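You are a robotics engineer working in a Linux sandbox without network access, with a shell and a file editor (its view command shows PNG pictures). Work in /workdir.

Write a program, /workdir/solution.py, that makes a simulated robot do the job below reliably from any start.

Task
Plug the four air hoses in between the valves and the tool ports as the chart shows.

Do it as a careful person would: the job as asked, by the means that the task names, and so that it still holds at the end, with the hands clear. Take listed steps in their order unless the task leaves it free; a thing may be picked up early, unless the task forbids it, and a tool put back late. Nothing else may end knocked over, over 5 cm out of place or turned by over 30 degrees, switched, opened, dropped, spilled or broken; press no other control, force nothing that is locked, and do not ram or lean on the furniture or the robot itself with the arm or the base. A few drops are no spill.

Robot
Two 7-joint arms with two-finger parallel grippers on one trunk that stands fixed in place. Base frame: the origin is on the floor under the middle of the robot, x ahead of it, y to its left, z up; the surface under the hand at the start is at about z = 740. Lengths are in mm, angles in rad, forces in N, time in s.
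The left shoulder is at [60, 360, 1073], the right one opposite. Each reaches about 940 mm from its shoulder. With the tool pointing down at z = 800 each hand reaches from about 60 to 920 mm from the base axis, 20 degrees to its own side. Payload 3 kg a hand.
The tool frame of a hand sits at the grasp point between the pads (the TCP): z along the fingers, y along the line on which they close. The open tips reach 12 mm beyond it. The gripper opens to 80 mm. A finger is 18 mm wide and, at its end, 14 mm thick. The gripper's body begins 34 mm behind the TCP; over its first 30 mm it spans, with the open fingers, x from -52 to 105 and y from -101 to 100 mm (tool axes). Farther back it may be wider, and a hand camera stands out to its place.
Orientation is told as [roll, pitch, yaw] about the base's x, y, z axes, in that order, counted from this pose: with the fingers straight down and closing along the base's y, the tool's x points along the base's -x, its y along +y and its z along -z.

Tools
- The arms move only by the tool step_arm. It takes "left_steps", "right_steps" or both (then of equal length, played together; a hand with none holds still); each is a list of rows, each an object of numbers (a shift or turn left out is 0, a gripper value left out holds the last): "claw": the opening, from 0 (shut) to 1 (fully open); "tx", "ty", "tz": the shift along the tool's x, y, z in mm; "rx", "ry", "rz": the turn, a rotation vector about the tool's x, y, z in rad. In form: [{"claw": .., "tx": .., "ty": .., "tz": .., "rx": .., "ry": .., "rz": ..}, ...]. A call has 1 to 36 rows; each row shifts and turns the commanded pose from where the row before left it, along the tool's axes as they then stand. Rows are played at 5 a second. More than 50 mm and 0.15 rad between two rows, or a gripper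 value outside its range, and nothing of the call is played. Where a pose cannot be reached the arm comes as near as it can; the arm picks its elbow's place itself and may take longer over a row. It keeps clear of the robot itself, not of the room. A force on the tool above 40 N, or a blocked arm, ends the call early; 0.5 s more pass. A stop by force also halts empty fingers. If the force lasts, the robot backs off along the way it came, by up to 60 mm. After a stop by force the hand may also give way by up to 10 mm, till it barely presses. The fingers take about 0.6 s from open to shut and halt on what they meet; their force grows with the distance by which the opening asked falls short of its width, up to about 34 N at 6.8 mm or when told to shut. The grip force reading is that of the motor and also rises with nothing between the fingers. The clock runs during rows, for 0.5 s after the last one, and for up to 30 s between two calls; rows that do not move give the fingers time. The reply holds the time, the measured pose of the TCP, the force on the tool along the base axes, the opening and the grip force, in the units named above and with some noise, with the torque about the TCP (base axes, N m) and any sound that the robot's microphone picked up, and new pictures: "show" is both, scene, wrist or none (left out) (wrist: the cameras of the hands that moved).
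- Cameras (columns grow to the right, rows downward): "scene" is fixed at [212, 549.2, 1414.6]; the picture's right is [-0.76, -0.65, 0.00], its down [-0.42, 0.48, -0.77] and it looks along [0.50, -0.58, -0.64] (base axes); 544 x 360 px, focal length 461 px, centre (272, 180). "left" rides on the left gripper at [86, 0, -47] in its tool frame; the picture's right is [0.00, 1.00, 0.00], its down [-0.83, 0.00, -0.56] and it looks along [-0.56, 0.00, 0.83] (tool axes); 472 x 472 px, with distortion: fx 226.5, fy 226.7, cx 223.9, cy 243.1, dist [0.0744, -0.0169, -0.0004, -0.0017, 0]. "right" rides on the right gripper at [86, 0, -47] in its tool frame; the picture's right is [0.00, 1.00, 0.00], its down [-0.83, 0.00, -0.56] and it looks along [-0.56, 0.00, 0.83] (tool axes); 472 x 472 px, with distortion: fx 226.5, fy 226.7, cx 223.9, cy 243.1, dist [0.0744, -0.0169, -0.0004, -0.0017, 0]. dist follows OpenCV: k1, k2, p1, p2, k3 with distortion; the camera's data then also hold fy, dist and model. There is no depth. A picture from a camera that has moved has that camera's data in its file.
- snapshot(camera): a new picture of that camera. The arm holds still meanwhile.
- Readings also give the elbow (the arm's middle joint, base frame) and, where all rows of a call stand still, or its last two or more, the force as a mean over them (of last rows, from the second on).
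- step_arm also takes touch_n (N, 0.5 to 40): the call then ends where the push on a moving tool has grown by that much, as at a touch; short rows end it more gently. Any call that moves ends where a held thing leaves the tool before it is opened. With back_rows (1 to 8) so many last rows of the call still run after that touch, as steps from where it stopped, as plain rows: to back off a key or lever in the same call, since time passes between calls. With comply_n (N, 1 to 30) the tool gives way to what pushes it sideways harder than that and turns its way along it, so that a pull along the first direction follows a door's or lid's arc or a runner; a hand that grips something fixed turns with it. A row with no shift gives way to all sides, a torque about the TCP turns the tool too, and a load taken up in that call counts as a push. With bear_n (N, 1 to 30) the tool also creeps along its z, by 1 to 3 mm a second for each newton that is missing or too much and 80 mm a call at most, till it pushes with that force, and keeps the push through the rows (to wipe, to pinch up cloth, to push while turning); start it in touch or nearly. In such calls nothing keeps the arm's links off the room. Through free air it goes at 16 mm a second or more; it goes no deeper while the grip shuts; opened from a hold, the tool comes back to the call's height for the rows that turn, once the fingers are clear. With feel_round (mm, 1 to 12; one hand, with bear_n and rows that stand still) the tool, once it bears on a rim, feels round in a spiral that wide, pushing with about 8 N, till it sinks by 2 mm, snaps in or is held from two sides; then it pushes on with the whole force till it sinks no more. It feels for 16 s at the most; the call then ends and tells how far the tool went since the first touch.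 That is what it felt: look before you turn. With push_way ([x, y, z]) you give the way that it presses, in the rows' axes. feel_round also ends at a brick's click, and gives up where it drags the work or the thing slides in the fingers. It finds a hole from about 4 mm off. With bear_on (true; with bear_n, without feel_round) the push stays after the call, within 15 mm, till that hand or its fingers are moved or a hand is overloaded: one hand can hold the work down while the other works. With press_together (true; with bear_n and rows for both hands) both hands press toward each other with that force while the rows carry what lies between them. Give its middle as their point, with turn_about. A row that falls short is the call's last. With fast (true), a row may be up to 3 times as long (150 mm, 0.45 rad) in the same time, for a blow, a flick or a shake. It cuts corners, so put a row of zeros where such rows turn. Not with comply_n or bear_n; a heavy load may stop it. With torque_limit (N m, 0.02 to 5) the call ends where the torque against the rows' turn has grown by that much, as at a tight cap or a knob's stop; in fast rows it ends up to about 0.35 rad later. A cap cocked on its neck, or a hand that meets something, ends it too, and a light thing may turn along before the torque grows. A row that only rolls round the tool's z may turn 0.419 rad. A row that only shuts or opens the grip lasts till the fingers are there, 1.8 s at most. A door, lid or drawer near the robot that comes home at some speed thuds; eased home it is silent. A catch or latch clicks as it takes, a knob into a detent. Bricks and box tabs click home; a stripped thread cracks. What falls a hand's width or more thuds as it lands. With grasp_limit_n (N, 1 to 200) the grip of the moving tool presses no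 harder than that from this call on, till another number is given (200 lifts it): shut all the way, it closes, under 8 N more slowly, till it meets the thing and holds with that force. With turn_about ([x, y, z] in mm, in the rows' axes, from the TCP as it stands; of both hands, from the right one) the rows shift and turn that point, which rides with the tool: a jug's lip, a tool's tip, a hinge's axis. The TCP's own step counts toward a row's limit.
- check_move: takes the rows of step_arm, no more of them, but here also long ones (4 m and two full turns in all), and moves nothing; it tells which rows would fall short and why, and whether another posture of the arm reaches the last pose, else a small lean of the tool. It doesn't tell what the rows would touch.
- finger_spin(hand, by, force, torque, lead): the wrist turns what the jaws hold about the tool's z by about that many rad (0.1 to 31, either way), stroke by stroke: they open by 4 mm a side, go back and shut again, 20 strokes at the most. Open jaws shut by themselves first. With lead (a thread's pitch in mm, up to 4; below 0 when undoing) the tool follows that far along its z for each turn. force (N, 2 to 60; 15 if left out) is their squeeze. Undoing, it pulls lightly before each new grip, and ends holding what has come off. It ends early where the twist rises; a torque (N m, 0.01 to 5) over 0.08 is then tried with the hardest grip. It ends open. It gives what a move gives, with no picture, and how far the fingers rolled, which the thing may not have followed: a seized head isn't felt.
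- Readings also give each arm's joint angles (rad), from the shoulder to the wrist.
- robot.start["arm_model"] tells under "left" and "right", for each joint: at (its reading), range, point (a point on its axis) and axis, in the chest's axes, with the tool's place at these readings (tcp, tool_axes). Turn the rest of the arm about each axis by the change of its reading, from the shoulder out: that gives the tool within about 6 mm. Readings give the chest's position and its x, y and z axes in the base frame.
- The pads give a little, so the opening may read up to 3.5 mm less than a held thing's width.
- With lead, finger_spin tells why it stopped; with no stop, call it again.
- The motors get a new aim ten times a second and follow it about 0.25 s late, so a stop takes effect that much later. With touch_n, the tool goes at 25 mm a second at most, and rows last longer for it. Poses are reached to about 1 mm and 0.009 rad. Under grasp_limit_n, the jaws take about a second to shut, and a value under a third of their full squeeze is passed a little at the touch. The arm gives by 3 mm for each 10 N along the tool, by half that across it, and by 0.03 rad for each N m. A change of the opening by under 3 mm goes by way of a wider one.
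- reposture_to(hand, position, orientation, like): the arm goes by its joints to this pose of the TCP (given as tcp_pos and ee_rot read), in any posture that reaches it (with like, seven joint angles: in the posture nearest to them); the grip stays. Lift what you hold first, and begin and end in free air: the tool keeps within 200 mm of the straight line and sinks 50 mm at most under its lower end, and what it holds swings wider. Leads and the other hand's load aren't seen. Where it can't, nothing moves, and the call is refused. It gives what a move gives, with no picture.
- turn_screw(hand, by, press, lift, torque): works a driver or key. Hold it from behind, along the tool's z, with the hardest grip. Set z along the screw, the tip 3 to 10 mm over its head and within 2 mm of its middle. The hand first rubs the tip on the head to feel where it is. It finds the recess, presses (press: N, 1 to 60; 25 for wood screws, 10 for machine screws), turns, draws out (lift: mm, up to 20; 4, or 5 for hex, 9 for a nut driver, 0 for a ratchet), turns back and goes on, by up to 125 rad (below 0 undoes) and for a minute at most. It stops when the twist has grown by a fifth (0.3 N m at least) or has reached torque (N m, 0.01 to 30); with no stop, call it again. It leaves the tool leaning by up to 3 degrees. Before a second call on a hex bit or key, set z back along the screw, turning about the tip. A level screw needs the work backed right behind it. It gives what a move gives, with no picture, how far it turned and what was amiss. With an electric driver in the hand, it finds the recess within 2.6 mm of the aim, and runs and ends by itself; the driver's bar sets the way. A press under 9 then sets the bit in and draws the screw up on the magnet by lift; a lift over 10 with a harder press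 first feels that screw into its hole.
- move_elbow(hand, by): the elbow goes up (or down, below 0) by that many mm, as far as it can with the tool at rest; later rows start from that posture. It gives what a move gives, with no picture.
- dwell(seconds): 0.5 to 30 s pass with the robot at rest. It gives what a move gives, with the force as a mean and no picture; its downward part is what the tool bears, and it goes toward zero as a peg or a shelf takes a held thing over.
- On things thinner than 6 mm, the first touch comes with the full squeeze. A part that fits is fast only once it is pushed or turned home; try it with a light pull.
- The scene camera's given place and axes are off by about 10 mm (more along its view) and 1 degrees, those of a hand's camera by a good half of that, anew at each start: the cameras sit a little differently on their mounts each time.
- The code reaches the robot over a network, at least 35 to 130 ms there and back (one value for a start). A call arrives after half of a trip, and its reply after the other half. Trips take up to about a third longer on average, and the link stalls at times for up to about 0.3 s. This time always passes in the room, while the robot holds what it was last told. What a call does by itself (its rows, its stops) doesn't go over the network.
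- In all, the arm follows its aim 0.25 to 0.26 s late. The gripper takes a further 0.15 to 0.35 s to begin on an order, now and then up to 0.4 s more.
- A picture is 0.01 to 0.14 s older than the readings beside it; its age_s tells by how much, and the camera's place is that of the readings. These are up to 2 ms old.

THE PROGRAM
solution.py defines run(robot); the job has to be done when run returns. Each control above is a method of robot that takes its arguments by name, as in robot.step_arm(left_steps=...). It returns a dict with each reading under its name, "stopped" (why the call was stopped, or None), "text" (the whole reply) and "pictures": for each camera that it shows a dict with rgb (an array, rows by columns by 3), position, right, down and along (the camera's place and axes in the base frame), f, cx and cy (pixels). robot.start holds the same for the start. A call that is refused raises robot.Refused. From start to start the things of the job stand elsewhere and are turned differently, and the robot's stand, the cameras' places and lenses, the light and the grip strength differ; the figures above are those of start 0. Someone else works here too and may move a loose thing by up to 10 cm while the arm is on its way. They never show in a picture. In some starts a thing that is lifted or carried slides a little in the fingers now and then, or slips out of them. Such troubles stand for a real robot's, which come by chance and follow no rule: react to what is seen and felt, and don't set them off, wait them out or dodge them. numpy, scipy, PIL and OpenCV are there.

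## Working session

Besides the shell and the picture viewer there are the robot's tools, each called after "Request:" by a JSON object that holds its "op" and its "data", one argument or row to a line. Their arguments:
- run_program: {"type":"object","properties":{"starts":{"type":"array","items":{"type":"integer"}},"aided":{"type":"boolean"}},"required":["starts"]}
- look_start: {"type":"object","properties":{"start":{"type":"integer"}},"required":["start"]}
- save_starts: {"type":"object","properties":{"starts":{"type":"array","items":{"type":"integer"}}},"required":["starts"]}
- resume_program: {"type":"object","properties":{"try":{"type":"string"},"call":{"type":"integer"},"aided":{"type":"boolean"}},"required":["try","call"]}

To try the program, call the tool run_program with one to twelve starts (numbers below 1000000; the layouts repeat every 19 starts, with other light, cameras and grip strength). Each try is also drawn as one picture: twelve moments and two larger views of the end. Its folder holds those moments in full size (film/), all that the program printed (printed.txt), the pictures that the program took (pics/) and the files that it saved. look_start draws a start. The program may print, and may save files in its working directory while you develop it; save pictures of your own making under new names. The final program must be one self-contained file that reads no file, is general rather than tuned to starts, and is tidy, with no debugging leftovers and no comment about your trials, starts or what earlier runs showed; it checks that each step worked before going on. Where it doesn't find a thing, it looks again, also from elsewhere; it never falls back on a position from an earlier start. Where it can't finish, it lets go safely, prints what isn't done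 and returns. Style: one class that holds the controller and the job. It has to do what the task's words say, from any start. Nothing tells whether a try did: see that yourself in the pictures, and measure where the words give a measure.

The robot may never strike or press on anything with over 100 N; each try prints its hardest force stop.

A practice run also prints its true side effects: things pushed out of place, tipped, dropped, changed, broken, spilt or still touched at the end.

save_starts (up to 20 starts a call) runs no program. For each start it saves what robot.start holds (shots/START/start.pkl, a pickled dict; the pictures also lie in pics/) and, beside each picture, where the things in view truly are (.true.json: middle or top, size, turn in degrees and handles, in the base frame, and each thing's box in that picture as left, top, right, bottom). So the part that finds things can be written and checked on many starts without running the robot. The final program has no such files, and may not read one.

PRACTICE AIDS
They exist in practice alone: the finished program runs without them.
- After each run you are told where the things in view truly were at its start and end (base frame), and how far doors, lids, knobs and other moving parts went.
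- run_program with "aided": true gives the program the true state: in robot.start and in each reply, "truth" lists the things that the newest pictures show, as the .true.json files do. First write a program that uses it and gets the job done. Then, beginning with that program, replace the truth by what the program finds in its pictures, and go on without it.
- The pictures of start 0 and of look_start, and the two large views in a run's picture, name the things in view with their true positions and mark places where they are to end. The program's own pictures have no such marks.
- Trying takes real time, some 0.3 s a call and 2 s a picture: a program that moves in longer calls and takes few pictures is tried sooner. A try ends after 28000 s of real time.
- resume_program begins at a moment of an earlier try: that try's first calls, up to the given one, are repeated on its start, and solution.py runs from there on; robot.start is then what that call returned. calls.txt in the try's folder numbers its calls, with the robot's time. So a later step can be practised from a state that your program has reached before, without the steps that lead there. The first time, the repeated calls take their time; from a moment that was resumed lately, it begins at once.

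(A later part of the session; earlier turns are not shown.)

```bash
cd /workdir && cat src/00_head.py src/10_move.py
```

```text
"""Plugs four air hoses in between the valves and the tool ports as the chart shows."""
import itertools
from types import SimpleNamespace as Record

import cv2
import numpy as np
from scipy.optimize import least_squares
from scipy.spatial.transform import Rotation

HANDS = ("left", "right")
SIDE = {"left": 1, "right": -1}
COLOURS = ("red", "yellow", "blue", "black")
UP = np.array([0.0, 0.0, 1.0])
TOOL_DOWN = np.diag([-1.0, 1.0, -1.0])
CAMERA_AT = np.array([86.0, 0.0, -47.0])
CAMERA_LOOK = np.array([-0.5624, 0.0, 0.8269])
TABLE_GUESS = 740.0

# The two manifolds, in mm. A block's frame sits on the table under the middle of its row of
# labels, x towards the sockets. "body" is the block's (x from, x to, half length), "fitting" the
# (x, half width, height) of the solenoid or nipple that goes with each socket.
BLOCKS = {
    "valve": Record(pitch=60.1, label=(28.3, 26.4), label_z=38.6, socket_x=46.7, body=(-21, 70, 133), fitting=(0, 18, 38.6)),
    "port": Record(pitch=76.2, label=(24.4, 66.5), label_z=24.3, socket_x=40.3, body=(-15, 76, 161), fitting=(86, 10, 22)),
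}
BLOCK_TOP = 24.0
SOCKET_TOP = 46.0

# A plug is told by the middle of its sleeve and the direction of its tip.
TIP = 37.5
STEM = 14.0
# A hose keeps a bend in its middle, this far from either plug.
LEG = 205.0
# Its outline: (along, across, towards the eye, outward along, outward across, weight, kind).
# Kind 0 is an edge of the coloured part, kind 1 one of the bare metal.
OUTLINE = np.array([(s, side * t, u, ds, side * dt, weight, kind) for side in (-1, 1) for s, t, u, ds, dt, weight, kind in (
    *((s, 7.5, 0, 0, 1, 1.0, 0) for s in (-8, -4, 0, 4, 8)),
    (10.5, 2.0, 7.2, 1, 0, 1.0, 0), (10.5, 5.0, 5.6, 1, 0, 1.0, 0), (-10.5, 5.3, 5.3, -1, 0, 1.5, 0),
    *((s, 3.0, 0, 0, 1, 0.8, 0) for s in (-15, -20, -26)),
    *((s, 8.6, 0, 0, 1, 0.6, 1) for s in (13, 17, 21)),
    *((s, 3.5, 0, 0, 1, 0.6, 1) for s in (27, 31, 35)),
    (23.5, 6.0, 5.5, 1, 0, 0.8, 1), (TIP, 1.2, 3.0, 1, 0, 0.8, 1))])

GRIP_ANGLE = 48.0
OPENING = 36.0
ARCH_TOP = 275.0
HAND_GAP = 60.0
PATIENCE = 15
# Where a tilted hand may lean over the blocks, 180 being towards the robot.
LEANS = {"left": np.arange(70.0, 201, 10), "right": np.arange(160.0, 291, 10)}

# The hand without its fingers, as boxes in the tool frame: middle, half size, turn about y.
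HAND = (((0, 0, -42), (20, 101, 8), 0), ((0, 0, -78), (29, 101, 28), 0), ((-40, 0, -60), (12, 21, 22), 0),
        ((88.5, 0, -59.5), (12, 15, 15), -39), ((52, 0, -77), (27, 5, 5), -25), ((0, 0, -180), (48, 48, 75), 0))


class Trouble(Exception):
    """A step did not work out."""


class HoseJob:
    def __init__(self, robot):
        self.robot = robot
        self.state = dict(robot.start)
        self.posture = {hand: list(robot.start[hand + "_joint angles"]) for hand in HANDS}
        self.mount = {hand: np.zeros(6) for hand in HANDS}
        self.table = TABLE_GUESS
        self.blocks = {}
        self.seated = {}
        self.loose = {}
        self.side = {}
        self.grip = {}
        self.partner = np.zeros((0, 5))
        self.chart = None
        self.colour = COLOURS[0]
        self.troubles = 0
        self.failures = dict.fromkeys(COLOURS, 0)
        self.snapped = False
        self.doubt = False
        self.random = np.random.default_rng(0)

    # ------------------------------------------------------------------ geometry

    @staticmethod
    def other(hand):
        return HANDS[hand == "left"]

    @staticmethod
    def unit(v):
        v = np.asarray(v, float)
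        return v / (np.linalg.norm(v, axis=-1, keepdims=True) + 1e-12)

    @staticmethod
    def heading(degrees):
        a = np.radians(degrees)
        return np.stack([np.cos(a), np.sin(a), np.zeros_like(a)], -1)

    @staticmethod
    def bearing(v):
        return np.degrees(np.arctan2(v[..., 1], v[..., 0])) % 360

    @staticmethod
    def wrap(degrees):
        return (degrees + 180) % 360 - 180

    def frame(self, direction, side, angle):
        """Tool axes that hold a plug at this angle to the fingers, with the camera on that side of it."""
        side, a = self.unit(side - direction * (side @ direction)), np.radians(angle)
        x, z = direction * np.sin(a) + side * np.cos(a), direction * np.cos(a) - side * np.sin(a)
        return np.array([x, np.cross(z, x), z]).T

    def leaning(self, azimuth, tilt):
        """Tool axes with the camera towards the azimuth and the hand tilted that way."""
        return self.frame(-UP, self.heading(azimuth), tilt)

    @staticmethod
    def midway(one, other):
        """The tool axes half way between two others, the way round that the wrist can turn."""
        turns = Rotation.from_matrix(np.array([one, other]) @ TOOL_DOWN).as_quat(canonical=True)
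        return Rotation.from_quat(turns.sum(0)).as_matrix() @ TOOL_DOWN

    @staticmethod
    def azimuth(axes):
        """Where the camera of a hand stands, 180 being towards the robot."""
        _, _, z, w = Rotation.from_matrix(axes @ TOOL_DOWN).as_quat(canonical=True)
        return 180 + np.degrees(2 * np.arctan2(z, w))

    # ------------------------------------------------------------------ what is in the way

    def ground(self, points, margin=0.0):
        """The height of the table, the blocks and the seated plugs, grown sideways by the margin."""
        height = np.zeros(points.shape[:-1])
        for name, pose in self.blocks.items():
            block, (c, s) = BLOCKS[name], (np.cos(pose[3]), np.sin(pose[3]))
            dx, dy = points[..., 0] - pose[0], points[..., 1] - pose[1]
            x, y = c * dx + s * dy, c * dy - s * dx
            slot = np.clip(np.round(1.5 - y / block.pitch), 0, 3).astype(int)
            beside = abs(y - (1.5 - slot) * block.pitch) - margin
            tops = np.array([SOCKET_TOP + 34 * ((name, i) in self.seated) for i in range(4)])
            body = (x > block.body[0] - margin) & (x < block.body[1] + margin) & (abs(y) < block.body[2] + margin)
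            fitting = (abs(x - block.fitting[0]) < block.fitting[1] + margin) & (beside < block.fitting[1])
            socket = np.hypot(x - block.socket_x, beside + margin) < 10.5 + margin
            height = np.max([height, BLOCK_TOP * body, block.fitting[2] * fitting, tops[slot] * socket], 0)
        return self.table + height

    @staticmethod
    def plug_points(plug):
        return np.array([[*(plug.centre + s * plug.direction), radius, 1.0] for s, radius in ((-6, 8), (5, 8), (17, 9.5), (32, 5))])

    def arch(self, colour):
        """Points along a hose that has an end in a socket, from that end on."""
        ends = [(self.socket(*key) + 34 * UP, UP) for key, owner in self.seated.items() if owner == colour]
        ends += [(plug.centre - 10 * plug.direction, -plug.direction) for plug in map(self.held, self.grip) if plug.colour == colour]
        (a, out_a), (b, out_b), t = ends[0], ends[-1], np.linspace(0, 1, 36)[:, None]
        points = (1 - t) ** 3 * a + 3 * (1 - t) ** 2 * t * (a + 235 * out_a) + 3 * (1 - t) * t * t * (b + 235 * out_b) + t ** 3 * b
        steady = self.connected(colour)
        return np.c_[points, 3 + (60 if steady else 80) * t * (1 - t), 0.05 + 0.2 * abs(2 * t - 1) ** 6 + (0 if steady else 0.07)]

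    def soft_things(self, held=None):
        """Points on the hoses: x, y, z, radius, and how bad it is to touch them. Of a held hose only the foot counts."""
        things = [self.partner] + [points for colour, points in self.loose.items() if colour != held]
        for colour in set(self.seated.values()):
            things.append(self.arch(colour)[:4 if colour == held else None])
        return np.concatenate(things)

    @staticmethod
    def hand_boxes(width, load=()):
        fingers = [box for side in (-1, 1) for box in (((0, side * (width / 2 + 7), -1), (9, 7, 13), 0),
                                                       ((0, side * (width / 2 + 14), -25), (10, 11, 10), 0))]
        return [(np.array(middle, float), np.array(half, float), Rotation.from_euler("y", turn, degrees=True).as_matrix())
                for middle, half, turn in (*fingers, *HAND, *load)]

    def hand_points(self, boxes):
        """Points on the boxes, each with the room that it needs below it."""
        points = []
        for index, (middle, half, axes) in enumerate(boxes):
            spacing = 24 if half.min() > 40 else 13 if half.max() > 30 else 8
            grid = np.stack(np.meshgrid(*(np.linspace(-h, h, int(2 * h / spacing) + 2) for h in half)), -1).reshape(-1, 3)
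            skin = grid[np.isclose(abs(grid), half).any(1)]
            points.append(np.c_[middle + skin @ axes.T, np.full(len(skin), -1.0 if index in (0, 2) else 3.0)])
        return np.concatenate(points)

    def hand_as_thing(self, pose, width):
        skin = self.hand_points(self.hand_boxes(width))[::2, :3]
        return np.c_[pose[0] + skin @ pose[1].T, np.tile([12.0, 0.1], (len(skin), 1))]

    def between(self, one, other):
        """The gap between the two hands at these poses."""
        boxes = self.hand_boxes(27.0)
        local = (self.hand_as_thing(other, 27.0)[:, :3] - one[0]) @ one[1]
        return min(np.linalg.norm(np.maximum(abs((local - middle) @ turn) - half, 0), axis=1).min() for middle, half, turn in boxes)

    def crowding(self, poses, width, margin=0.0, load=(), held=None):
        """For each pose of a hand how badly it runs into things; 0 where it is clear of all."""
        places, axes = np.array([p for p, _ in poses]), np.array([r for _, r in poses])
        boxes = self.hand_boxes(width, load)
        skin = self.hand_points(boxes)
        points = places[:, None] + skin[:, :3] @ axes.transpose(0, 2, 1)
        lack = skin[:, 3] + margin + self.ground(points, 2 + margin) - points[..., 2]
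        cost = np.clip(lack, 0, 8).max(1) * 3
        soft = self.soft_things(held)
        soft = soft[(abs(soft[:, :3] - places.mean(0)) < np.ptp(places, axis=0) + 280).all(1)]
        local, gap = (soft[:, :3] - places[:, None]) @ axes, np.inf
        for middle, half, turn in boxes:
            gap = np.minimum(gap, np.linalg.norm(np.maximum(abs((local - middle) @ turn) - half, 0), axis=2))
        return cost + np.clip(soft[:, 3] + margin - gap, 0, None) @ soft[:, 4]

    def pinching(self, poses, width, plug):
        """For each pose of a hand how much it would pinch on shutting, besides this plug or piece of hose."""
        cost = 0.0
        for soft, own in ((self.soft_things(plug.colour), 0), (self.loose.get(plug.colour, np.zeros((0, 5))), 6.5 if plug.behind else 10)):
            local = abs(np.array([(soft[:, :3] - p) @ axes for p, axes in poses]) - [0, 0, 4])
            cost = cost + 1.2 * ((local < [17, width / 2 + 2, 18]).all(2) & (local[..., 1] >= own)).sum(1)
        return cost

    # ------------------------------------------------------------------ moving

    def pose(self, hand):
        return (np.array(self.state[hand + "_tcp_pos"], float),
                Rotation.from_euler("xyz", self.state[hand + "_ee_rot"]).as_matrix() @ TOOL_DOWN)

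    @staticmethod
    def in_step(ways, step, turn):
        """Each hand's way cut into equally many small steps."""
        poses = {hand: [way[0]] for hand, way in ways.items()}
        for legs in zip(*(zip(way, way[1:]) for way in ways.values())):
            shifts = [goal[0] - start[0] for start, goal in legs]
            spins = [Rotation.from_matrix(start[1].T @ goal[1]).as_rotvec() for start, goal in legs]
            count = int(max(np.linalg.norm(shifts, axis=1).max() / step, np.linalg.norm(spins, axis=1).max() / turn)) + 1
            parts = np.arange(1, count + 1)[:, None] / count
            for hand, ((p, axes), _), shift, spin in zip(ways, legs, shifts, spins):
                poses[hand] += zip(p + parts * shift, axes @ Rotation.from_rotvec(parts * spin).as_matrix())
        return poses

    def poses_along(self, way, step, turn):
        return self.in_step({None: way}, step, turn)[None]

    def rows(self, ways, step, turn):
        """For each hand the rows that take it along its way."""
        poses = self.in_step({hand: [self.pose(hand), *way] for hand, way in ways.items()}, step, turn)
        return {hand: [dict(zip(("tx", "ty", "tz", "rx", "ry", "rz"),
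                                map(float, [*(goal - p) @ axes, *Rotation.from_matrix(axes.T @ goal_axes).as_rotvec()])))
                       for (p, axes), (goal, goal_axes) in zip(way, way[1:])] for hand, way in poses.items()}

    def play(self, rows, **options):
        """Plays the rows of one hand or both, and notices when a plug snaps in, pops out or slips.

        A slip is a trouble at once, unless the other hand is pressing its own plug in."""
        for first in range(0, max(map(len, rows.values())), 36):
            reply = self.robot.step_arm(**{hand + "_steps": some[first:first + 36] for hand, some in rows.items()}, **options)
            self.state.update(reply)
            self.snapped |= "snap" in (reply.get("heard") or "")
            self.doubt |= "pop" in (reply.get("heard") or "")
            for hand, grip in list(self.grip.items()):
                width = self.state[hand + "_width"]
                if width < (10 if grip.ready else 2):
                    grip.ready = False
                    if width < 2:
                        del self.grip[hand]
                    if hand in rows or "bear_n" not in options:
                        raise Trouble(f"the {grip.colour} plug slipped in the {hand} hand")
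            if reply["stopped"]:
                break
        return reply

    def verdict(self, ways):
        """What the robot says about these ways."""
        for step, turn in ((40, 0.14), (70, 0.25), (150, 0.5)):
            rows = self.rows(ways, step, turn)
            if max(map(len, rows.values())) <= 36:
                break
        try:
            return self.robot.check_move(**{hand + "_steps": some for hand, some in rows.items()})["text"]
        except self.robot.Refused:
            return ""

    def reachable(self, ways):
        return "every row is in reach" in self.verdict(ways)

    def possible(self, hand, pose):
        """Whether any posture of the arm has its hand there."""
        return "no clear posture" not in self.verdict({hand: [pose]})

    def miss(self, hand, pose):
        """How far the hand is from a pose, in mm; a degree counts as one."""
        p, axes = self.pose(hand)
        return np.linalg.norm(p - pose[0]) + np.degrees(Rotation.from_matrix(axes.T @ pose[1]).magnitude())

    def move(self, ways, step=40.0, turn=0.13, **options):
        reply = self.play(self.rows(ways, step, turn), **options)
        for hand, way in ways.items():
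            if reply["stopped"] or self.miss(hand, way[-1]) > 15:
                raise Trouble(f"the {hand} hand did not get to its goal ({reply['stopped'] or 'out of reach'})")

    def glide(self, hand, way):
        """Moves with gentle starts, turns and stops, which set a hanging plug swinging least."""
        step = 18.0
        while len(poses := self.poses_along([self.pose(hand), *way], step, step / 180)) > 26:
            step *= 1.1
        kernel = np.convolve(np.ones(5), np.ones(7)) / 35
        track = np.array([[*p, *Rotation.from_matrix(axes @ TOOL_DOWN).as_quat(canonical=True)] for p, axes in poses])
        track = np.array([np.convolve(np.pad(column, 10, "edge"), kernel, "valid") for column in track.T]).T
        self.move({hand: [(row[:3], Rotation.from_quat(row[3:]).as_matrix() @ TOOL_DOWN) for row in track[1:]]}, step=48, turn=0.148)

    def creep(self, hand, goal, axes=None, touch=6.0, step=5.0):
        """Moves slowly to a pose; False if it touches something first."""
        pose = (goal, self.pose(hand)[1] if axes is None else axes)
        for _ in range(2):
            if self.play(self.rows({hand: [pose]}, step, 0.05), touch_n=touch)["stopped"]:
                return False
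            if self.miss(hand, pose) < 1.2:
                break
        return self.miss(hand, pose) < 6

    def set_opening(self, hand, width):
        if width == 0 or abs(self.state[hand + "_width"] - width) > 2:
            self.play({hand: [{"claw": width / 80}] + [{}] * 2})
        return self.state[hand + "_width"]

    def route(self, hand, goal, onward=(), load=(), held=None, heights=(0, 70, 200), limit=6.0):
        """A clear way to the goal that the arm can follow, or None. It backs out, swings round and comes in."""
        if not all(self.possible(hand, pose) for pose in (goal, *onward[-1:])):
            return None
        start, width = self.pose(hand), self.state[hand + "_width"]
        middle, ways = ((start[0] + goal[0]) / 2, self.midway(start[1], goal[1])), []
        for outs, rise in itertools.product(itertools.product((0, 60, 130), repeat=3), heights):
            level = max(start[0][2], goal[0][2]) + rise if rise or load else 0
            way = [start] + [(np.r_[(p + out * self.heading(self.azimuth(axes)))[:2], max(p[2], level)], axes)
                             for out, (p, axes) in zip(outs, (start, middle, goal))] + [goal]
            ways.append((sum(np.linalg.norm(b[0] - a[0]) for a, b in zip(way, way[1:])), way))
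        floor, roomy_floor = (max(self.crowding([start, goal], width, margin, load, held)) for margin in (0.0, 8.0))
        rated, checks = [], 0
        for length, way in sorted(ways, key=lambda item: item[0]):
            poses = self.poses_along(way, 25, 0.2)
            cost = max(self.crowding(poses, width, 0.0, load, held)) - floor + 0.1 * max(
                0, max(self.crowding(poses, width, 8.0, load, held)) - roomy_floor)
            if cost < 0.2 and checks < 8:
                checks += 1
                if self.reachable({hand: [*way[1:], *onward]}):
                    return way[1:]
            else:
                rated.append((cost + 0.004 * length, cost, way))
        for _, cost, way in sorted(rated, key=lambda item: item[0])[:6]:
            if cost < limit and self.reachable({hand: [*way[1:], *onward]}):
                return way[1:]
        return None

    def resting(self, hand):
        return np.array([290.0, SIDE[hand] * 580.0, self.table + 230]), TOOL_DOWN

    def rest(self, hand):
        pose = self.resting(hand)
        if self.miss(hand, pose) < 10:
            return
        self.mind(self.other(hand))
        way = self.route(hand, pose, limit=40.0)
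        if way:
            self.move({hand: way})
        try:
            self.state.update(self.robot.reposture_to(hand=hand, position=pose[0].tolist(), orientation=[0.0, 0.0, 0.0],
                                                      like=self.posture[hand]))
        except self.robot.Refused:
            pass

    def mind(self, hand):
        self.partner = self.hand_as_thing(self.pose(hand), self.state[hand + "_width"])

    def use(self, hand):
        """Gets the other hand out of the way, unless it holds something."""
        if self.other(hand) not in self.grip:
            self.rest(self.other(hand))
        self.mind(self.other(hand))

    def snap(self, hand):
        self.play({hand: [{}] * 2})
        reply = self.robot.snapshot(camera=hand)
        self.state.update(reply)
        return self.make_view(hand, reply["pictures"][hand])

    def look(self, hand, target, stances, count, dip=0.0):
        """Views of the target from the first stances (azimuth, tilt, distance) that the hand can take.

        With dip the target lies that many degrees off the camera's axis, away from the fingers."""
        self.use(hand)
        views, sight = [], Rotation.from_euler("y", dip, degrees=True).apply(CAMERA_LOOK)
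        for azimuth, tilt, distance in stances:
            axes = self.leaning(azimuth, tilt)
            pose = (target - axes @ (CAMERA_AT + distance * sight), axes)
            if len(views) < count and abs(azimuth - 180) < 125 and self.crowding([pose], self.state[hand + "_width"], 12.0)[0] < 0.3:
                way = self.route(hand, pose)
                if way:
                    self.move({hand: way})
                    views.append(self.snap(hand))
        return views
```

```bash
cd /workdir && cat src/50_hands.py src/55_table.py
```

```text
    # ------------------------------------------------------------------ taking and plugging in

    def chance(self):
        """A random cost that grows with the troubles, so that a choice which failed is not made for ever."""
        return 0.6 * min(self.troubles, 4) * self.random.random()

    def grasp_options(self, plug, angles):
        """Ways to take a plug by its sleeve, or a piece of hose; the least crowded first.

        At an angle over 180 the camera is on the hose's side of the fingers."""
        options, direction, level = [], plug.direction, plug.lying
        first = self.unit(UP - direction * direction[2] if abs(direction[2]) < 0.9 else np.cross([0, 1, 0], direction))
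        floor, widths = float(self.ground(plug.centre)), (26.0, 18.0) if plug.behind else (OPENING, 26.0, 21.0)
        for roll, angle in itertools.product((0, -12, 12, -25, 25) if level else range(0, 360, 10), angles):
            side = Rotation.from_rotvec(direction * np.radians(roll)).apply(first)
            axes = self.frame(direction, side, angle) if angle < 180 else self.frame(-direction, side, angle - 180)
            p = plug.centre - 3.5 * direction + (6.5 if angle < 70 or plug.behind else 5.0) * side
            lowest = p[2] + 12 * axes[2, 2] - 9 * abs(axes[2, 0]) - (OPENING / 2 + 14) * abs(axes[2, 1])
            lift = max(0.0, floor - lowest)
            if axes[2, 2] < 0.05 and abs(self.azimuth(axes) - 180) < 125 and lift < 3.5:
                cost = 0.5 * lift + 0.03 * abs(roll) * level + 4 * max(0, axes[2, 2] + 0.35) + self.chance()
                options += [Record(plug=plug, pose=(p + lift * UP, axes), angle=angle, width=width, low=lowest < floor + 2,
                                   cost=cost + 0.8 * rank) for rank, width in enumerate(widths)]
        for width in widths if options else ():
            chosen = [option for option in options if option.width == width]
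            poses = [(option.pose[0] - back * option.pose[1][:, 2], option.pose[1]) for option in chosen for back in (0, 22, 50)]
            crowded = self.crowding(poses, width).reshape(-1, 3).max(1)
            for option, cost in zip(chosen, crowded + self.pinching(poses[::3], width, plug)):
                option.cost += cost
        return sorted(options, key=lambda option: option.cost)

    def drift(self, hand, plug):
        """How far a plug or piece of hose is from where it was taken to be, seen from close by."""
        if plug.seated:
            return np.zeros(3)
        view = self.snap(hand)
        if plug.behind:
            shifts = np.outer(np.arange(-8, 8.1, 0.5), self.pose(hand)[1][:, 1])
            seen = self.shows(view, plug.colour, plug.centre + shifts)
            if seen.sum() > 3:
                return shifts[seen].mean(0)
        else:
            now = self.refine_plug([*plug.views, view, view], plug.colour, plug.centre, plug.direction, plug.lying)
            if self.certainty([view], now) > 0.28 and np.linalg.norm(now.centre - plug.centre) < 7:
                return now.centre - plug.centre
        raise Trouble(f"the {plug.colour} hose is no longer where it was")

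    def take(self, hand, option):
        """Takes the plug as planned; False if the arm cannot get there. Only a ready grip is fit for plugging in."""
        plug, (p, axes) = option.plug, option.pose
        self.use(hand)
        way = self.route(hand, (p - 50 * axes[:, 2], axes), onward=[option.pose])
        if way is None:
            return False
        self.set_opening(hand, option.width)
        self.move({hand: way}, step=30)
        p = p + self.drift(hand, plug) * [1, 1, not option.low]
        if not self.creep(hand, p - 6 * axes[:, 2] + 2 * option.low * UP, axes, step=10):
            raise Trouble(f"the {hand} hand did not get to the {plug.colour} plug")
        self.creep(hand, p + 3 * option.low * UP, axes, touch=4, step=2)
        if option.low and not self.creep(hand, p - 1.5 * UP, axes, touch=3, step=0.7):
            self.move({hand: [(self.pose(hand)[0] + (1.2 if plug.behind else 0.5 if option.angle == GRIP_ANGLE else 2.0) * UP, axes)]})
        width = self.set_opening(hand, 0)
        if self.state["stopped"]:
            self.move({hand: [(self.pose(hand)[0] + UP, axes)]})
            width = self.set_opening(hand, 0)
        if not (2 < width < 8 if plug.behind else 12 < width < 19.5):
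            raise Trouble(f"the fingers missed the {plug.colour} plug")
        grip = self.grip[hand] = self.usual_grip(plug.colour, option.angle)
        grip.behind, grip.troubles = plug.behind, self.troubles
        grip.ready = option.angle == GRIP_ANGLE and 12 < width < 16.3
        self.loose.pop(plug.colour, None)
        return True

    @staticmethod
    def usual_grip(colour, angle=GRIP_ANGLE, beyond=7.3):
        a = np.radians(angle)
        direction, side = np.array([np.sin(a), 0, np.cos(a)]), np.array([np.cos(a), 0, -np.sin(a)])
        return Record(colour=colour, centre=3.5 * direction - beyond * side, direction=direction, angle=angle)

    def let_go(self, hand, width=27.0):
        self.grip.pop(hand, None)
        self.set_opening(hand, width)
        p, axes = self.pose(hand)
        self.creep(hand, p - 55 * axes[:, 2], touch=10, step=10)

    def upright_pose(self, grip, tip, azimuth):
        """The pose of the hand that holds the plug upright with its tip there."""
        axes = self.leaning(azimuth, grip.angle)
        return tip - axes @ (grip.centre + TIP * grip.direction), axes

    def held(self, hand):
        """The plug in a hand, in the base frame."""
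        grip, (p, axes) = self.grip[hand], self.pose(hand)
        centre, direction = p + axes @ grip.centre, axes @ grip.direction
        return Record(colour=grip.colour, centre=centre, direction=direction, tip=centre + TIP * direction)

    def press(self, hand, force, way, rows, **options):
        return self.play({hand: [{}] * rows}, bear_n=force, push_way=(way @ self.pose(hand)[1]).tolist(), **options)

    def push_home(self, hand, mouth):
        """Presses the plug in and rocks it where it sticks. True if it is home and withstands a light pull."""
        self.press(hand, 22, -UP, 8)
        for axis, turn in [(axis, turn) for axis, size in (("ry", 0.09), ("rx", 0.06)) for turn in (-size, size, size, -size)]:
            if not self.snapped:
                p, axes = self.pose(hand)
                self.play({hand: [{axis: turn / 4}] * 4 + [{}] * 2}, bear_n=24, push_way=(-UP @ axes).tolist(),
                          turn_about=((mouth - p) @ axes).tolist())
        home = self.pose(hand)[0]
        if "pop" in (self.press(hand, 3, UP, 11).get("heard") or "") or self.pose(hand)[0][2] - home[2] > 3.5:
            return False
        for force in (10, 2):
            self.press(hand, force, -UP, 4)
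        if not self.snapped:
            self.check_grip(hand)
        return self.snapped or self.held(hand).tip[2] < mouth[2] - STEM + 2

    def plug_in(self, hand, key, azimuth):
        """From above the socket: feels the plug into it, presses it home and lets go.

        Further tries allow for a plug that sits deeper, shallower or turned in the fingers."""
        grip, mouth = self.grip[hand], self.socket(*key)
        for beyond, turn in ((7.3, 0), (11.3, 0), (3.3, 0), (7.3, 10), (7.3, -10), (7.3, 0)):
            vars(grip).update(vars(self.usual_grip(grip.colour, GRIP_ANGLE + turn, beyond)))
            self.check_grip(hand)
            self.snapped &= self.held(hand).tip[2] < mouth[2] - 8
            self.creep(hand, *self.upright_pose(grip, mouth + 4 * UP, azimuth), touch=4, step=4)
            try:
                self.press(hand, 5, -UP, 4, feel_round=5)
                home = self.held(hand).tip[2] < mouth[2] - 3 and self.push_home(hand, mouth)
            except Trouble:
                self.grip.pop(hand, None)
                self.set_opening(hand, 27.0)
                if not 12 < self.set_opening(hand, 0) < 19.5:
                    raise
                self.grip[hand], grip.ready, self.snapped = grip, True, False
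                home = self.push_home(hand, mouth)
            if home:
                self.seated[key] = grip.colour
                return self.let_go(hand)
            self.creep(hand, self.pose(hand)[0] + (mouth[2] + 12 - self.held(hand).tip[2]) * UP, touch=10)
        grip.ready = False
        raise Trouble(f"the {grip.colour} plug did not go into its socket")

    # ------------------------------------------------------------------ from the table

    def scan(self, hand, y, colours, lying=True):
        """Looks over the table this far to the left of the blocks' middle. Returns the views and the loose plugs by colour."""
        middle = self.on_block("port", [0, y, 5])
        views = self.look(hand, middle, [(180 - SIDE[hand] * turn, tilt, distance + further) for further in (0, 130) for turn, tilt, distance in (
            (0, -15, 310), (-35, -5, 310), (35, -10, 330), (0, 0, 380), (-60, 0, 350))], 2)
        found = {}
        for colour in colours if views else ():
            plugs = [plug for plug in self.find_plugs(views, colour, middle - [200, 220, -3], middle + [200, 220, 18 if lying else 90], lying)
                     if plug.score > (0.4 if lying else 0.46) and plug.centre[2] > self.ground(plug.centre)][:2]
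            if plugs:
                found[colour], self.side[colour] = plugs, HANDS[int(plugs[0].centre[1] < self.blocks["port"][1])]
                self.loose[colour] = self.hose_points(views[0], colour, plugs)
        return views, found

    def search(self, colour, colours):
        """Looks where the hose was last seen, then everywhere else. Returns the hand that found it, its views and the plugs."""
        near = self.side.get(colour, HANDS[0])
        for hand, y, lying in ((near, 320, True), (near, 260, False), (near, 40, False), (self.other(near), 320, True),
                               (self.other(near), 260, False), (self.other(near), 40, False), (near, 430, False)):
            views, found = self.scan(hand, SIDE[hand] * y, colours, lying)
            if colour in found:
                return hand, views, found
        raise Trouble(f"the {colour} hose was not found")

    def rank(self, colour):
        """Inner ports first, the furthest from the hose first: the hand needs the row beside a port free."""
        port = self.chart[colour]["port"]
        return 10 * (port in (0, 3)) + (port if self.side.get(colour) == "right" else 3 - port) / 3

    def pick_up(self, colours):
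        """Takes whichever of the hoses that are due lies freest: ready to plug in if it can, else from above."""
        self.colour = min(colours, key=self.rank)
        hand, views, found = self.search(self.colour, colours)
        options = []
        for colour, plugs in found.items():
            covered = any(sum(self.covers(view, other, colour) - 2 * self.covers(view, colour, other) for view in views) > 3
                          for other in set(found) - {colour})
            grasps = [(strand, (90, 270), 4.5 + strand.behind / 100) for strand in self.strands(views, plugs)]
            for plug in plugs:
                inner = any(SIDE[hand] * (twin.centre - plug.centre) @ np.cross(UP, plug.direction) < -1 for twin in plugs)
                grasps += [(plug, (GRIP_ANGLE,), 0.8 * inner), (plug, (90, 75, 105, 270), 2.5 + 0.8 * inner)]
            for plug, angles, bother in grasps:
                for option in self.grasp_options(plug, angles)[:2]:
                    option.cost += bother + 4 * covered + self.rank(colour)
                    options.append(option)
        for option in sorted(options, key=lambda option: option.cost)[:16]:
            self.colour = option.plug.colour
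            if self.take(hand, option):
                return
        raise Trouble(f"the {self.colour} hose is out of reach")

    def put_down(self, hand):
        """Lays a hose that has no end in a socket back on the table."""
        self.dangle(hand)
        p, axes = self.pose(hand)
        place = self.on_block("valve", [10, SIDE[hand] * 350, 110])
        self.glide(hand, [(p - 120 * UP, axes), (place, axes)])
        self.creep(hand, place - 60 * UP, touch=4, step=8)
        self.side[self.colour] = hand
        self.let_go(hand, OPENING)
```

```bash
cd /workdir && cat src/60_plan.py src/70_job.py
```

```text
    # ------------------------------------------------------------------ from hand to hand

    def holding(self, grip, azimuth, slope):
        """Tool axes in which the plug's tip points that many degrees from straight down, towards the azimuth."""
        if grip.angle > 180:
            return self.leaning(azimuth + 180, slope + grip.angle - 360)
        return self.leaning(azimuth, grip.angle - slope)

    def hangs_free(self, holder):
        p = self.pose(holder)[0]
        return abs(p[1] - self.blocks["port"][1]) > 190 and p[2] > self.table + 345

    def dangle(self, holder):
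        """Lifts a hose until its other plug hangs beside the blocks, towards the other hand."""
        grip, (p, axes) = self.grip[holder], self.pose(holder)
        goal, tilt = self.on_block("port", [-10, SIDE[holder] * 345, 400]), np.degrees(np.arcsin(-axes[2, 0]))
        inward = self.unit((self.resting(holder)[0] - p) * [1, 1, 0])
        self.use(holder)
        for back, lean, turn, slope in itertools.product((0, 110), (-15, tilt), (90, 55), (GRIP_ANGLE, 70)):
            if self.ground(p, 30) > self.table or SIDE[holder] * (goal[1] - p[1]) > 200:
                level = self.table + ARCH_TOP + 260
                stops = [np.r_[p[:2], level] + back * inward, np.r_[goal[:2], level]]
            else:
                stops = [np.r_[goal[0] - back, p[1], max(p[2], goal[2] - 30)], goal]
            lifted = self.leaning(self.azimuth(axes), lean)
            final = self.holding(grip, 180 - SIDE[holder] * turn, slope + grip.behind / 2)
            up = [(p + 20 * UP, axes), (stops[0], lifted)]
            over = [(np.mean(stops, 0), self.midway(lifted, final)), (stops[1], final), (goal, final)]
            if self.reachable({holder: up + over}):
                self.glide(holder, up)
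                return self.glide(holder, over)
        raise Trouble(f"the {holder} hand cannot lift the hose")

    def settle(self, holder):
        """Waits until the hanging plug is still, and returns a view of it."""
        view = self.snap(holder)
        for _ in range(6):
            self.state.update(self.robot.dwell(seconds=2.3))
            last, view = view, self.snap(holder)
            change = cv2.GaussianBlur(view.rgb.astype(np.float32) - last.rgb, (0, 0), 1.5)
            if (abs(change - np.median(change, (0, 1))).max(2) > 14).sum() < 25:
                break
        return view

    @staticmethod
    def hanging(held, plug, blur):
        """Points along a hose from its hanging plug over its bend to the held one, as soft_things gives them."""
        t, bend = np.linspace(0.06, 1, 18)[:, None], plug.centre - LEG * plug.direction
        return np.concatenate([np.c_[end + t * (bend - end), 3 + blur + 30 * t * t, 0.15 - 0.1 * t] for end in (plug.centre, held.centre)])

    def hanging_end(self, holder, guess, facing):
        """Finds the plug that hangs about as guessed from the hose in this hand, or None."""
        taker, held = self.other(holder), self.held(holder)
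        self.loose[held.colour] = self.hanging(held, guess, 50)
        views = [self.settle(holder)]
        for turns, tilts in (((35, 50, 20), (50, 65, 35)), ((-15, 0, -30), (60, 50, 70)), ((10, 25, -5), (70, 50)), ((55, -30), (60, 35))):
            views += self.look(taker, guess.centre, [(facing + SIDE[taker] * turn, tilt, distance) for distance in (300, 350)
                                                     for turn in turns for tilt in tilts], 1, dip=20)
            plugs = []
            for plug in self.find_plugs(views, held.colour, guess.centre - 140, guess.centre + 140) if len(views) > 2 else ():
                clear = [view for view in views if self.certainty([view], plug) > 0.42]
                if len(clear) > 1 and plug.direction[2] < -0.3 and self.ground(plug.centre, 5) < plug.centre[2] < held.centre[2] - 35:
                    plugs.append(self.refine_plug(clear, held.colour, plug.centre, plug.direction))
            if plugs:
                plug = min(plugs, key=lambda plug: plug.centre[2] - 300 * plug.score)
                self.loose[held.colour] = np.concatenate([*map(self.plug_points, plugs), self.hanging(held, plug, 0)])
                return plug
        return None

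    def take_hanging(self, holder, plug, facing):
        """The free hand takes a hanging plug, from about that azimuth; False if it cannot."""
        options = [option for option in self.grasp_options(plug, (GRIP_ANGLE,)) if option.width == OPENING] if plug else []
        for option in options:
            option.cost += (0.04 * abs(self.azimuth(option.pose[1]) - facing)
                            + 0.3 * max(0, HAND_GAP + 10 - self.between(self.pose(holder), option.pose)))
        return any(option.cost < 4 + min(self.troubles, 4) and self.take(self.other(holder), option)
                   for option in sorted(options, key=lambda option: option.cost)[:6])

    def take_other_end(self, holder):
        """The free hand takes the plug that hangs from the hose; the holder brings it to where that is easy."""
        if not self.hangs_free(holder):
            self.dangle(holder)
        (p, axes), held = self.pose(holder), self.held(holder)
        side = np.sign(p[1] - self.blocks["port"][1])
        spot = self.on_block("port", [-60, side * 255, 230] if side == SIDE[holder] else [-25, side * 330, 250])
        facing = 180 + SIDE[holder] * (50 if side == SIDE[holder] else 70)
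        level = held.direction * [1, 1, 0]
        out = -self.unit(level + 0.3 * self.heading(self.azimuth(axes)))
        guess = Record(centre=held.centre + 100 * out - (80 + 110 * np.linalg.norm(level)) * UP, direction=self.unit(-UP - 0.4 * out))
        for _ in range(2):
            plug = self.hanging_end(holder, guess, facing)
            if self.take_hanging(holder, plug, facing):
                return
            self.use(holder)
            p, axes = self.pose(holder)
            shift = spot - plug.centre if plug else self.random.uniform(-30, 30, 3) + 40 * UP
            shift = next((part * shift for part in (1, 0.6, 0.3) if self.reachable({holder: [(p + part * shift, axes)]})), 0 * shift)
            self.glide(holder, [(p + shift, axes)])
            guess = plug or Record(centre=guess.centre - 70 * UP, direction=guess.direction)
            guess.centre = guess.centre + shift
        raise Trouble(f"the other end of the {self.colour} hose could not be taken")

    def hand_over(self, giver):
        """Lets the plug that is not held ready hang down from the other hand, to take it anew."""
        keeper = self.other(giver)
        p, axes = self.pose(keeper)
        place, azimuth = np.r_[p[:2], max(p[2], self.table + 390)], self.azimuth(axes)
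        away = self.bearing(self.pose(giver)[0] - p)
        if SIDE[giver] * (p[1] - self.blocks["port"][1]) > 190:
            place, azimuth, away = self.on_block("port", [-80, SIDE[giver] * 235, 390]), 180 + SIDE[giver] * 45, SIDE[giver] * 60
        self.partner = np.zeros((0, 5))
        for turn, slope, out in itertools.product((90, 55), (20, GRIP_ANGLE), (160, 200)):
            beside = place + out * self.heading(away) - 40 * UP
            goals = {keeper: (place, self.holding(self.grip[keeper], azimuth, 0)),
                     giver: (beside, self.holding(self.grip[giver], 180 - SIDE[giver] * turn, slope))}
            ways = {hand: [goal] for hand, goal in goals.items()}
            if self.between(*goals.values()) > HAND_GAP and self.reachable(ways):
                self.move(ways, step=15, turn=0.08)
                break
        self.let_go(giver, OPENING)

    # ------------------------------------------------------------------ to the sockets

    def leans(self, hand, grip, key):
        """The azimuths from which a hand can bring a plug down into a socket, with how crowded each is; best first."""
        mouth = self.socket(*key)
        poses = [self.upright_pose(grip, mouth + rise * UP, azimuth) for azimuth in LEANS[hand] for rise in (-14, 25, 70, 130, 200)]
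        crowded = self.crowding(poses, 27.0, 2.0, held=grip.colour) + 0.1 * self.crowding(poses, 27.0, 12.0, held=grip.colour)
        costs = crowded.reshape(-1, 5).max(1) + 0.004 * abs(LEANS[hand] - 180 + SIDE[hand] * 70)
        return sorted(zip(costs, LEANS[hand]))

    def carrying(self, goals):
        """The ways on which both hands take a hose up, across above the other hoses, and down to their goals (tip, azimuth)."""
        level = self.table + ARCH_TOP + 30
        tips = np.array([[self.held(hand).tip for hand in HANDS], [goals[hand][0] for hand in HANDS]])
        middles, spans = tips.mean(1), (tips[:, 1] - tips[:, 0]) * [1, 1, 0]
        bearings = self.bearing(spans[0]) + np.array([0, self.wrap(self.bearing(spans[1]) - self.bearing(spans[0]))])
        widths = [max(190.0, np.linalg.norm(spans[0])), np.linalg.norm(spans[1])]
        ways = {}
        for index, hand in enumerate(HANDS):
            stops = np.c_[middles[:, :2], bearings, widths, [self.azimuth(self.pose(hand)[1]), goals[hand][1]]]
            ways[hand], extra = [], tips[1, index, 2] - tips[1, :, 2].min()
            for part, height in ((0, max(level, tips[0, index, 2])), (0.33, level), (0.67, level), (1, level + extra)):
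                x, y, bearing, width, azimuth = stops[0] + part * (stops[1] - stops[0])
                tip = [x, y, height] + (index - 0.5) * width * self.heading(bearing)
                ways[hand].append(self.upright_pose(self.grip[hand], tip, azimuth))
            ways[hand].append(self.upright_pose(self.grip[hand], *goals[hand]))
        return ways

    def carry(self, colour):
        """Brings one plug over its socket and the other near its own. Returns the hand that goes first."""
        self.partner, plans = np.zeros((0, 5)), []
        for keys in itertools.permutations(self.chart[colour].items()):
            keys = dict(zip(HANDS, keys))
            for leans in itertools.product(*(self.leans(hand, self.grip[hand], keys[hand])[:3] for hand in HANDS)):
                azimuths = {hand: azimuth for hand, (_, azimuth) in zip(HANDS, leans)}
                for first, (out, rise) in itertools.product(HANDS, ((0, 0), (50, 20), (100, 40), (140, 60))):
                    goals = {hand: (self.socket(*keys[hand]) + 25 * UP + (hand != first) * (out * self.heading(azimuth) + rise * UP), azimuth)
                             for hand, azimuth in azimuths.items()}
                    low = {hand: self.upright_pose(self.grip[hand], tip - 39 * (hand == first) * UP, azimuth)
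                           for hand, (tip, azimuth) in goals.items()}
                    gap = self.between(*low.values())
                    plans.append(Record(cost=sum(cost for cost, _ in leans) + 0.01 * out + 0.1 * max(0, HAND_GAP - gap),
                                        keys=keys, goals=goals, low=low, first=first, gap=gap, out=out))
        for plan in sorted(plans, key=lambda plan: plan.cost)[:30]:
            ways = self.carrying(plan.goals)
            if self.reachable({hand: [*way, plan.low[hand]] for hand, way in ways.items()}):
                for hand in HANDS:
                    self.grip[hand].key, self.grip[hand].azimuth = plan.keys[hand], plan.goals[hand][1]
                self.move({hand: way[:-1] for hand, way in ways.items()}, step=20, turn=0.08)
                self.move({hand: way[-1:] for hand, way in ways.items()}, step=15, turn=0.08)
                return plan.first
        raise Trouble(f"no way was found for the {colour} hose")

    def finish(self, hand):
        """Plugs in the end that is left once the other one is seated."""
        grip = self.grip[hand]
        key = next(key for key in self.chart[grip.colour].items() if key not in self.seated)
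        mouth = self.socket(*key)
        self.use(hand)
        for _, azimuth in sorted(self.leans(hand, grip, key), key=lambda lean: lean[0] + 0.02 * abs(lean[1] - self.azimuth(self.pose(hand)[1])))[:5]:
            way = self.route(hand, self.upright_pose(grip, mouth + 25 * UP, azimuth), load=self.load(grip), heights=(0, 30),
                             onward=[self.upright_pose(grip, mouth - 14 * UP, azimuth)], held=grip.colour, limit=12.0)
            if way:
                self.move({hand: way}, step=12, turn=0.08)
                return self.plug_in(hand, key, azimuth)
        raise Trouble(f"no way was found for the free end of the {grip.colour} hose")

    @staticmethod
    def load(grip):
        """The held plug with its hose as a box in the tool frame."""
        return [(grip.centre - 45 * grip.direction, (8, 8, 82), grip.angle)]

    # ------------------------------------------------------------------ the job

    def connected(self, colour):
        return all(key in self.seated for key in self.chart[colour].items())

    def inspect(self):
        """Looks at the sockets from both sides, and forgets the plugs that are no longer in them."""
        middle, views = np.mean([self.socket(*key) for key in itertools.product(BLOCKS, range(4))], 0), []
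        for hand, turns in itertools.product(HANDS, ((85, 70, 100), (30, 15, 45))):
            views += self.look(hand, middle, [(180 - SIDE[hand] * turn, tilt, distance) for distance in (330, 390)
                                              for turn in turns for tilt in (20, 10)], 1)
        rises = np.arange(-2, 12, 0.5)
        for key, colour in list(self.seated.items()) if len(views) > 2 else ():
            scores = self.plug_score(views, colour, self.socket(*key) + np.outer(TIP - STEM + rises, UP), np.tile(-UP, (len(rises), 1)), 1.0)
            if scores[rises < 4].max() < max(0.17, scores.max() - 0.05):
                print(f"A {colour} plug has come out.")
                del self.seated[key]
        self.doubt = False

    def unplug(self, colour):
        """Draws the only seated plug of a hose out again with a light pull, so that the hose can be handled afresh."""
        key = next(key for key in self.chart[colour].items() if key in self.seated)
        self.colour, self.doubt, self.partner = self.seated.pop(key), True, np.zeros((0, 5))
        mouth, grip = self.socket(*key), self.usual_grip(colour)
        leans = sorted((cost + self.chance(), hand, azimuth) for hand in HANDS for cost, azimuth in self.leans(hand, grip, key))
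        self.seated[key] = colour
        plug = Record(colour=colour, seated=True, behind=0.0)
        for _, hand, azimuth in leans[:10]:
            if self.take(hand, Record(plug=plug, pose=self.upright_pose(grip, mouth - STEM * UP, azimuth),
                                      angle=GRIP_ANGLE, width=27.0, low=False)):
                for force in (9, 13, 17, 17):
                    self.press(hand, force, UP, 6)
                    if self.held(hand).tip[2] > mouth[2] - 5:
                        del self.seated[key]
                        self.doubt = False
                        return self.creep(hand, self.pose(hand)[0] + 200 * UP, touch=5, step=10)
                del self.grip[hand]
                break
        raise Trouble(f"the {colour} plug could not be drawn out")

    def advance(self, colours):
        """Does the next step, whatever state the hoses are in."""
        hands, loosely = list(self.grip), [hand for hand, grip in self.grip.items() if not grip.ready]
        begun = [colour for colour in colours if colour in self.seated.values()]
        if not hands:
            if self.doubt:
                self.inspect()
            elif begun:
                self.unplug(begun[0])
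            else:
                self.pick_up(colours)
        elif self.colour in begun:
            (self.let_go if loosely else self.finish)(hands[0])
        elif len(hands) == 1:
            (self.put_down if self.troubles > self.grip[hands[0]].troubles + 2 else self.take_other_end)(hands[0])
        elif loosely:
            self.hand_over(loosely[0])
        else:
            first = self.carry(self.colour)
            self.plug_in(first, self.grip[first].key, self.grip[first].azimuth)

    def attempt(self, step, *arguments):
        """Tries a step, and tells whether it went without trouble."""
        try:
            step(*arguments)
        except (Trouble, self.robot.Refused) as trouble:
            print(f"Trouble: {trouble}")
            return False
        return True

    def recover(self):
        """Backs off the hands that hold nothing."""
        for hand in HANDS:
            if hand not in self.grip and self.miss(hand, self.resting(hand)) > 50:
                self.let_go(hand, max(27.0, self.state[hand + "_width"]))

    def give_up(self):
        """Lets go of the hose at hand; unless an end is seated, it is first laid on the table."""
        for hand in list(self.grip):
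            if len(self.grip) > 1 or self.colour in self.seated.values() or not self.attempt(self.put_down, hand):
                self.attempt(self.let_go, hand, OPENING)

    def work(self):
        """Goes on step by step until every hose is connected or has been given up."""
        while (colours := [colour for colour in COLOURS if not self.connected(colour) and self.failures[colour] < PATIENCE]) or self.doubt:
            seated = len(self.seated)
            if not self.attempt(self.advance, colours):
                self.troubles += 1
                self.attempt(self.recover)
                if not colours:
                    break
                self.failures[self.colour if self.colour in colours else colours[0]] += 1
                if self.failures[self.colour] >= PATIENCE:
                    self.give_up()
            elif len(self.seated) > seated:
                self.troubles = 0
                self.doubt |= len(self.seated) == 2 * len(COLOURS)

    def prepare(self):
        self.survey()
        for hand in HANDS[::-1]:
            self.scan(hand, SIDE[hand] * 320, COLOURS)

    def run(self):
        if any(self.attempt(self.prepare) for _ in range(3)):
            self.work()
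        for hand in HANDS:
            self.attempt(self.rest, hand)
        missing = [colour for colour in COLOURS if not (self.chart and self.connected(colour))]
        print(f"Not plugged in: {', '.join(missing)}." if missing else "All four hoses are plugged in.")


def run(robot):
    HoseJob(robot).run()
```

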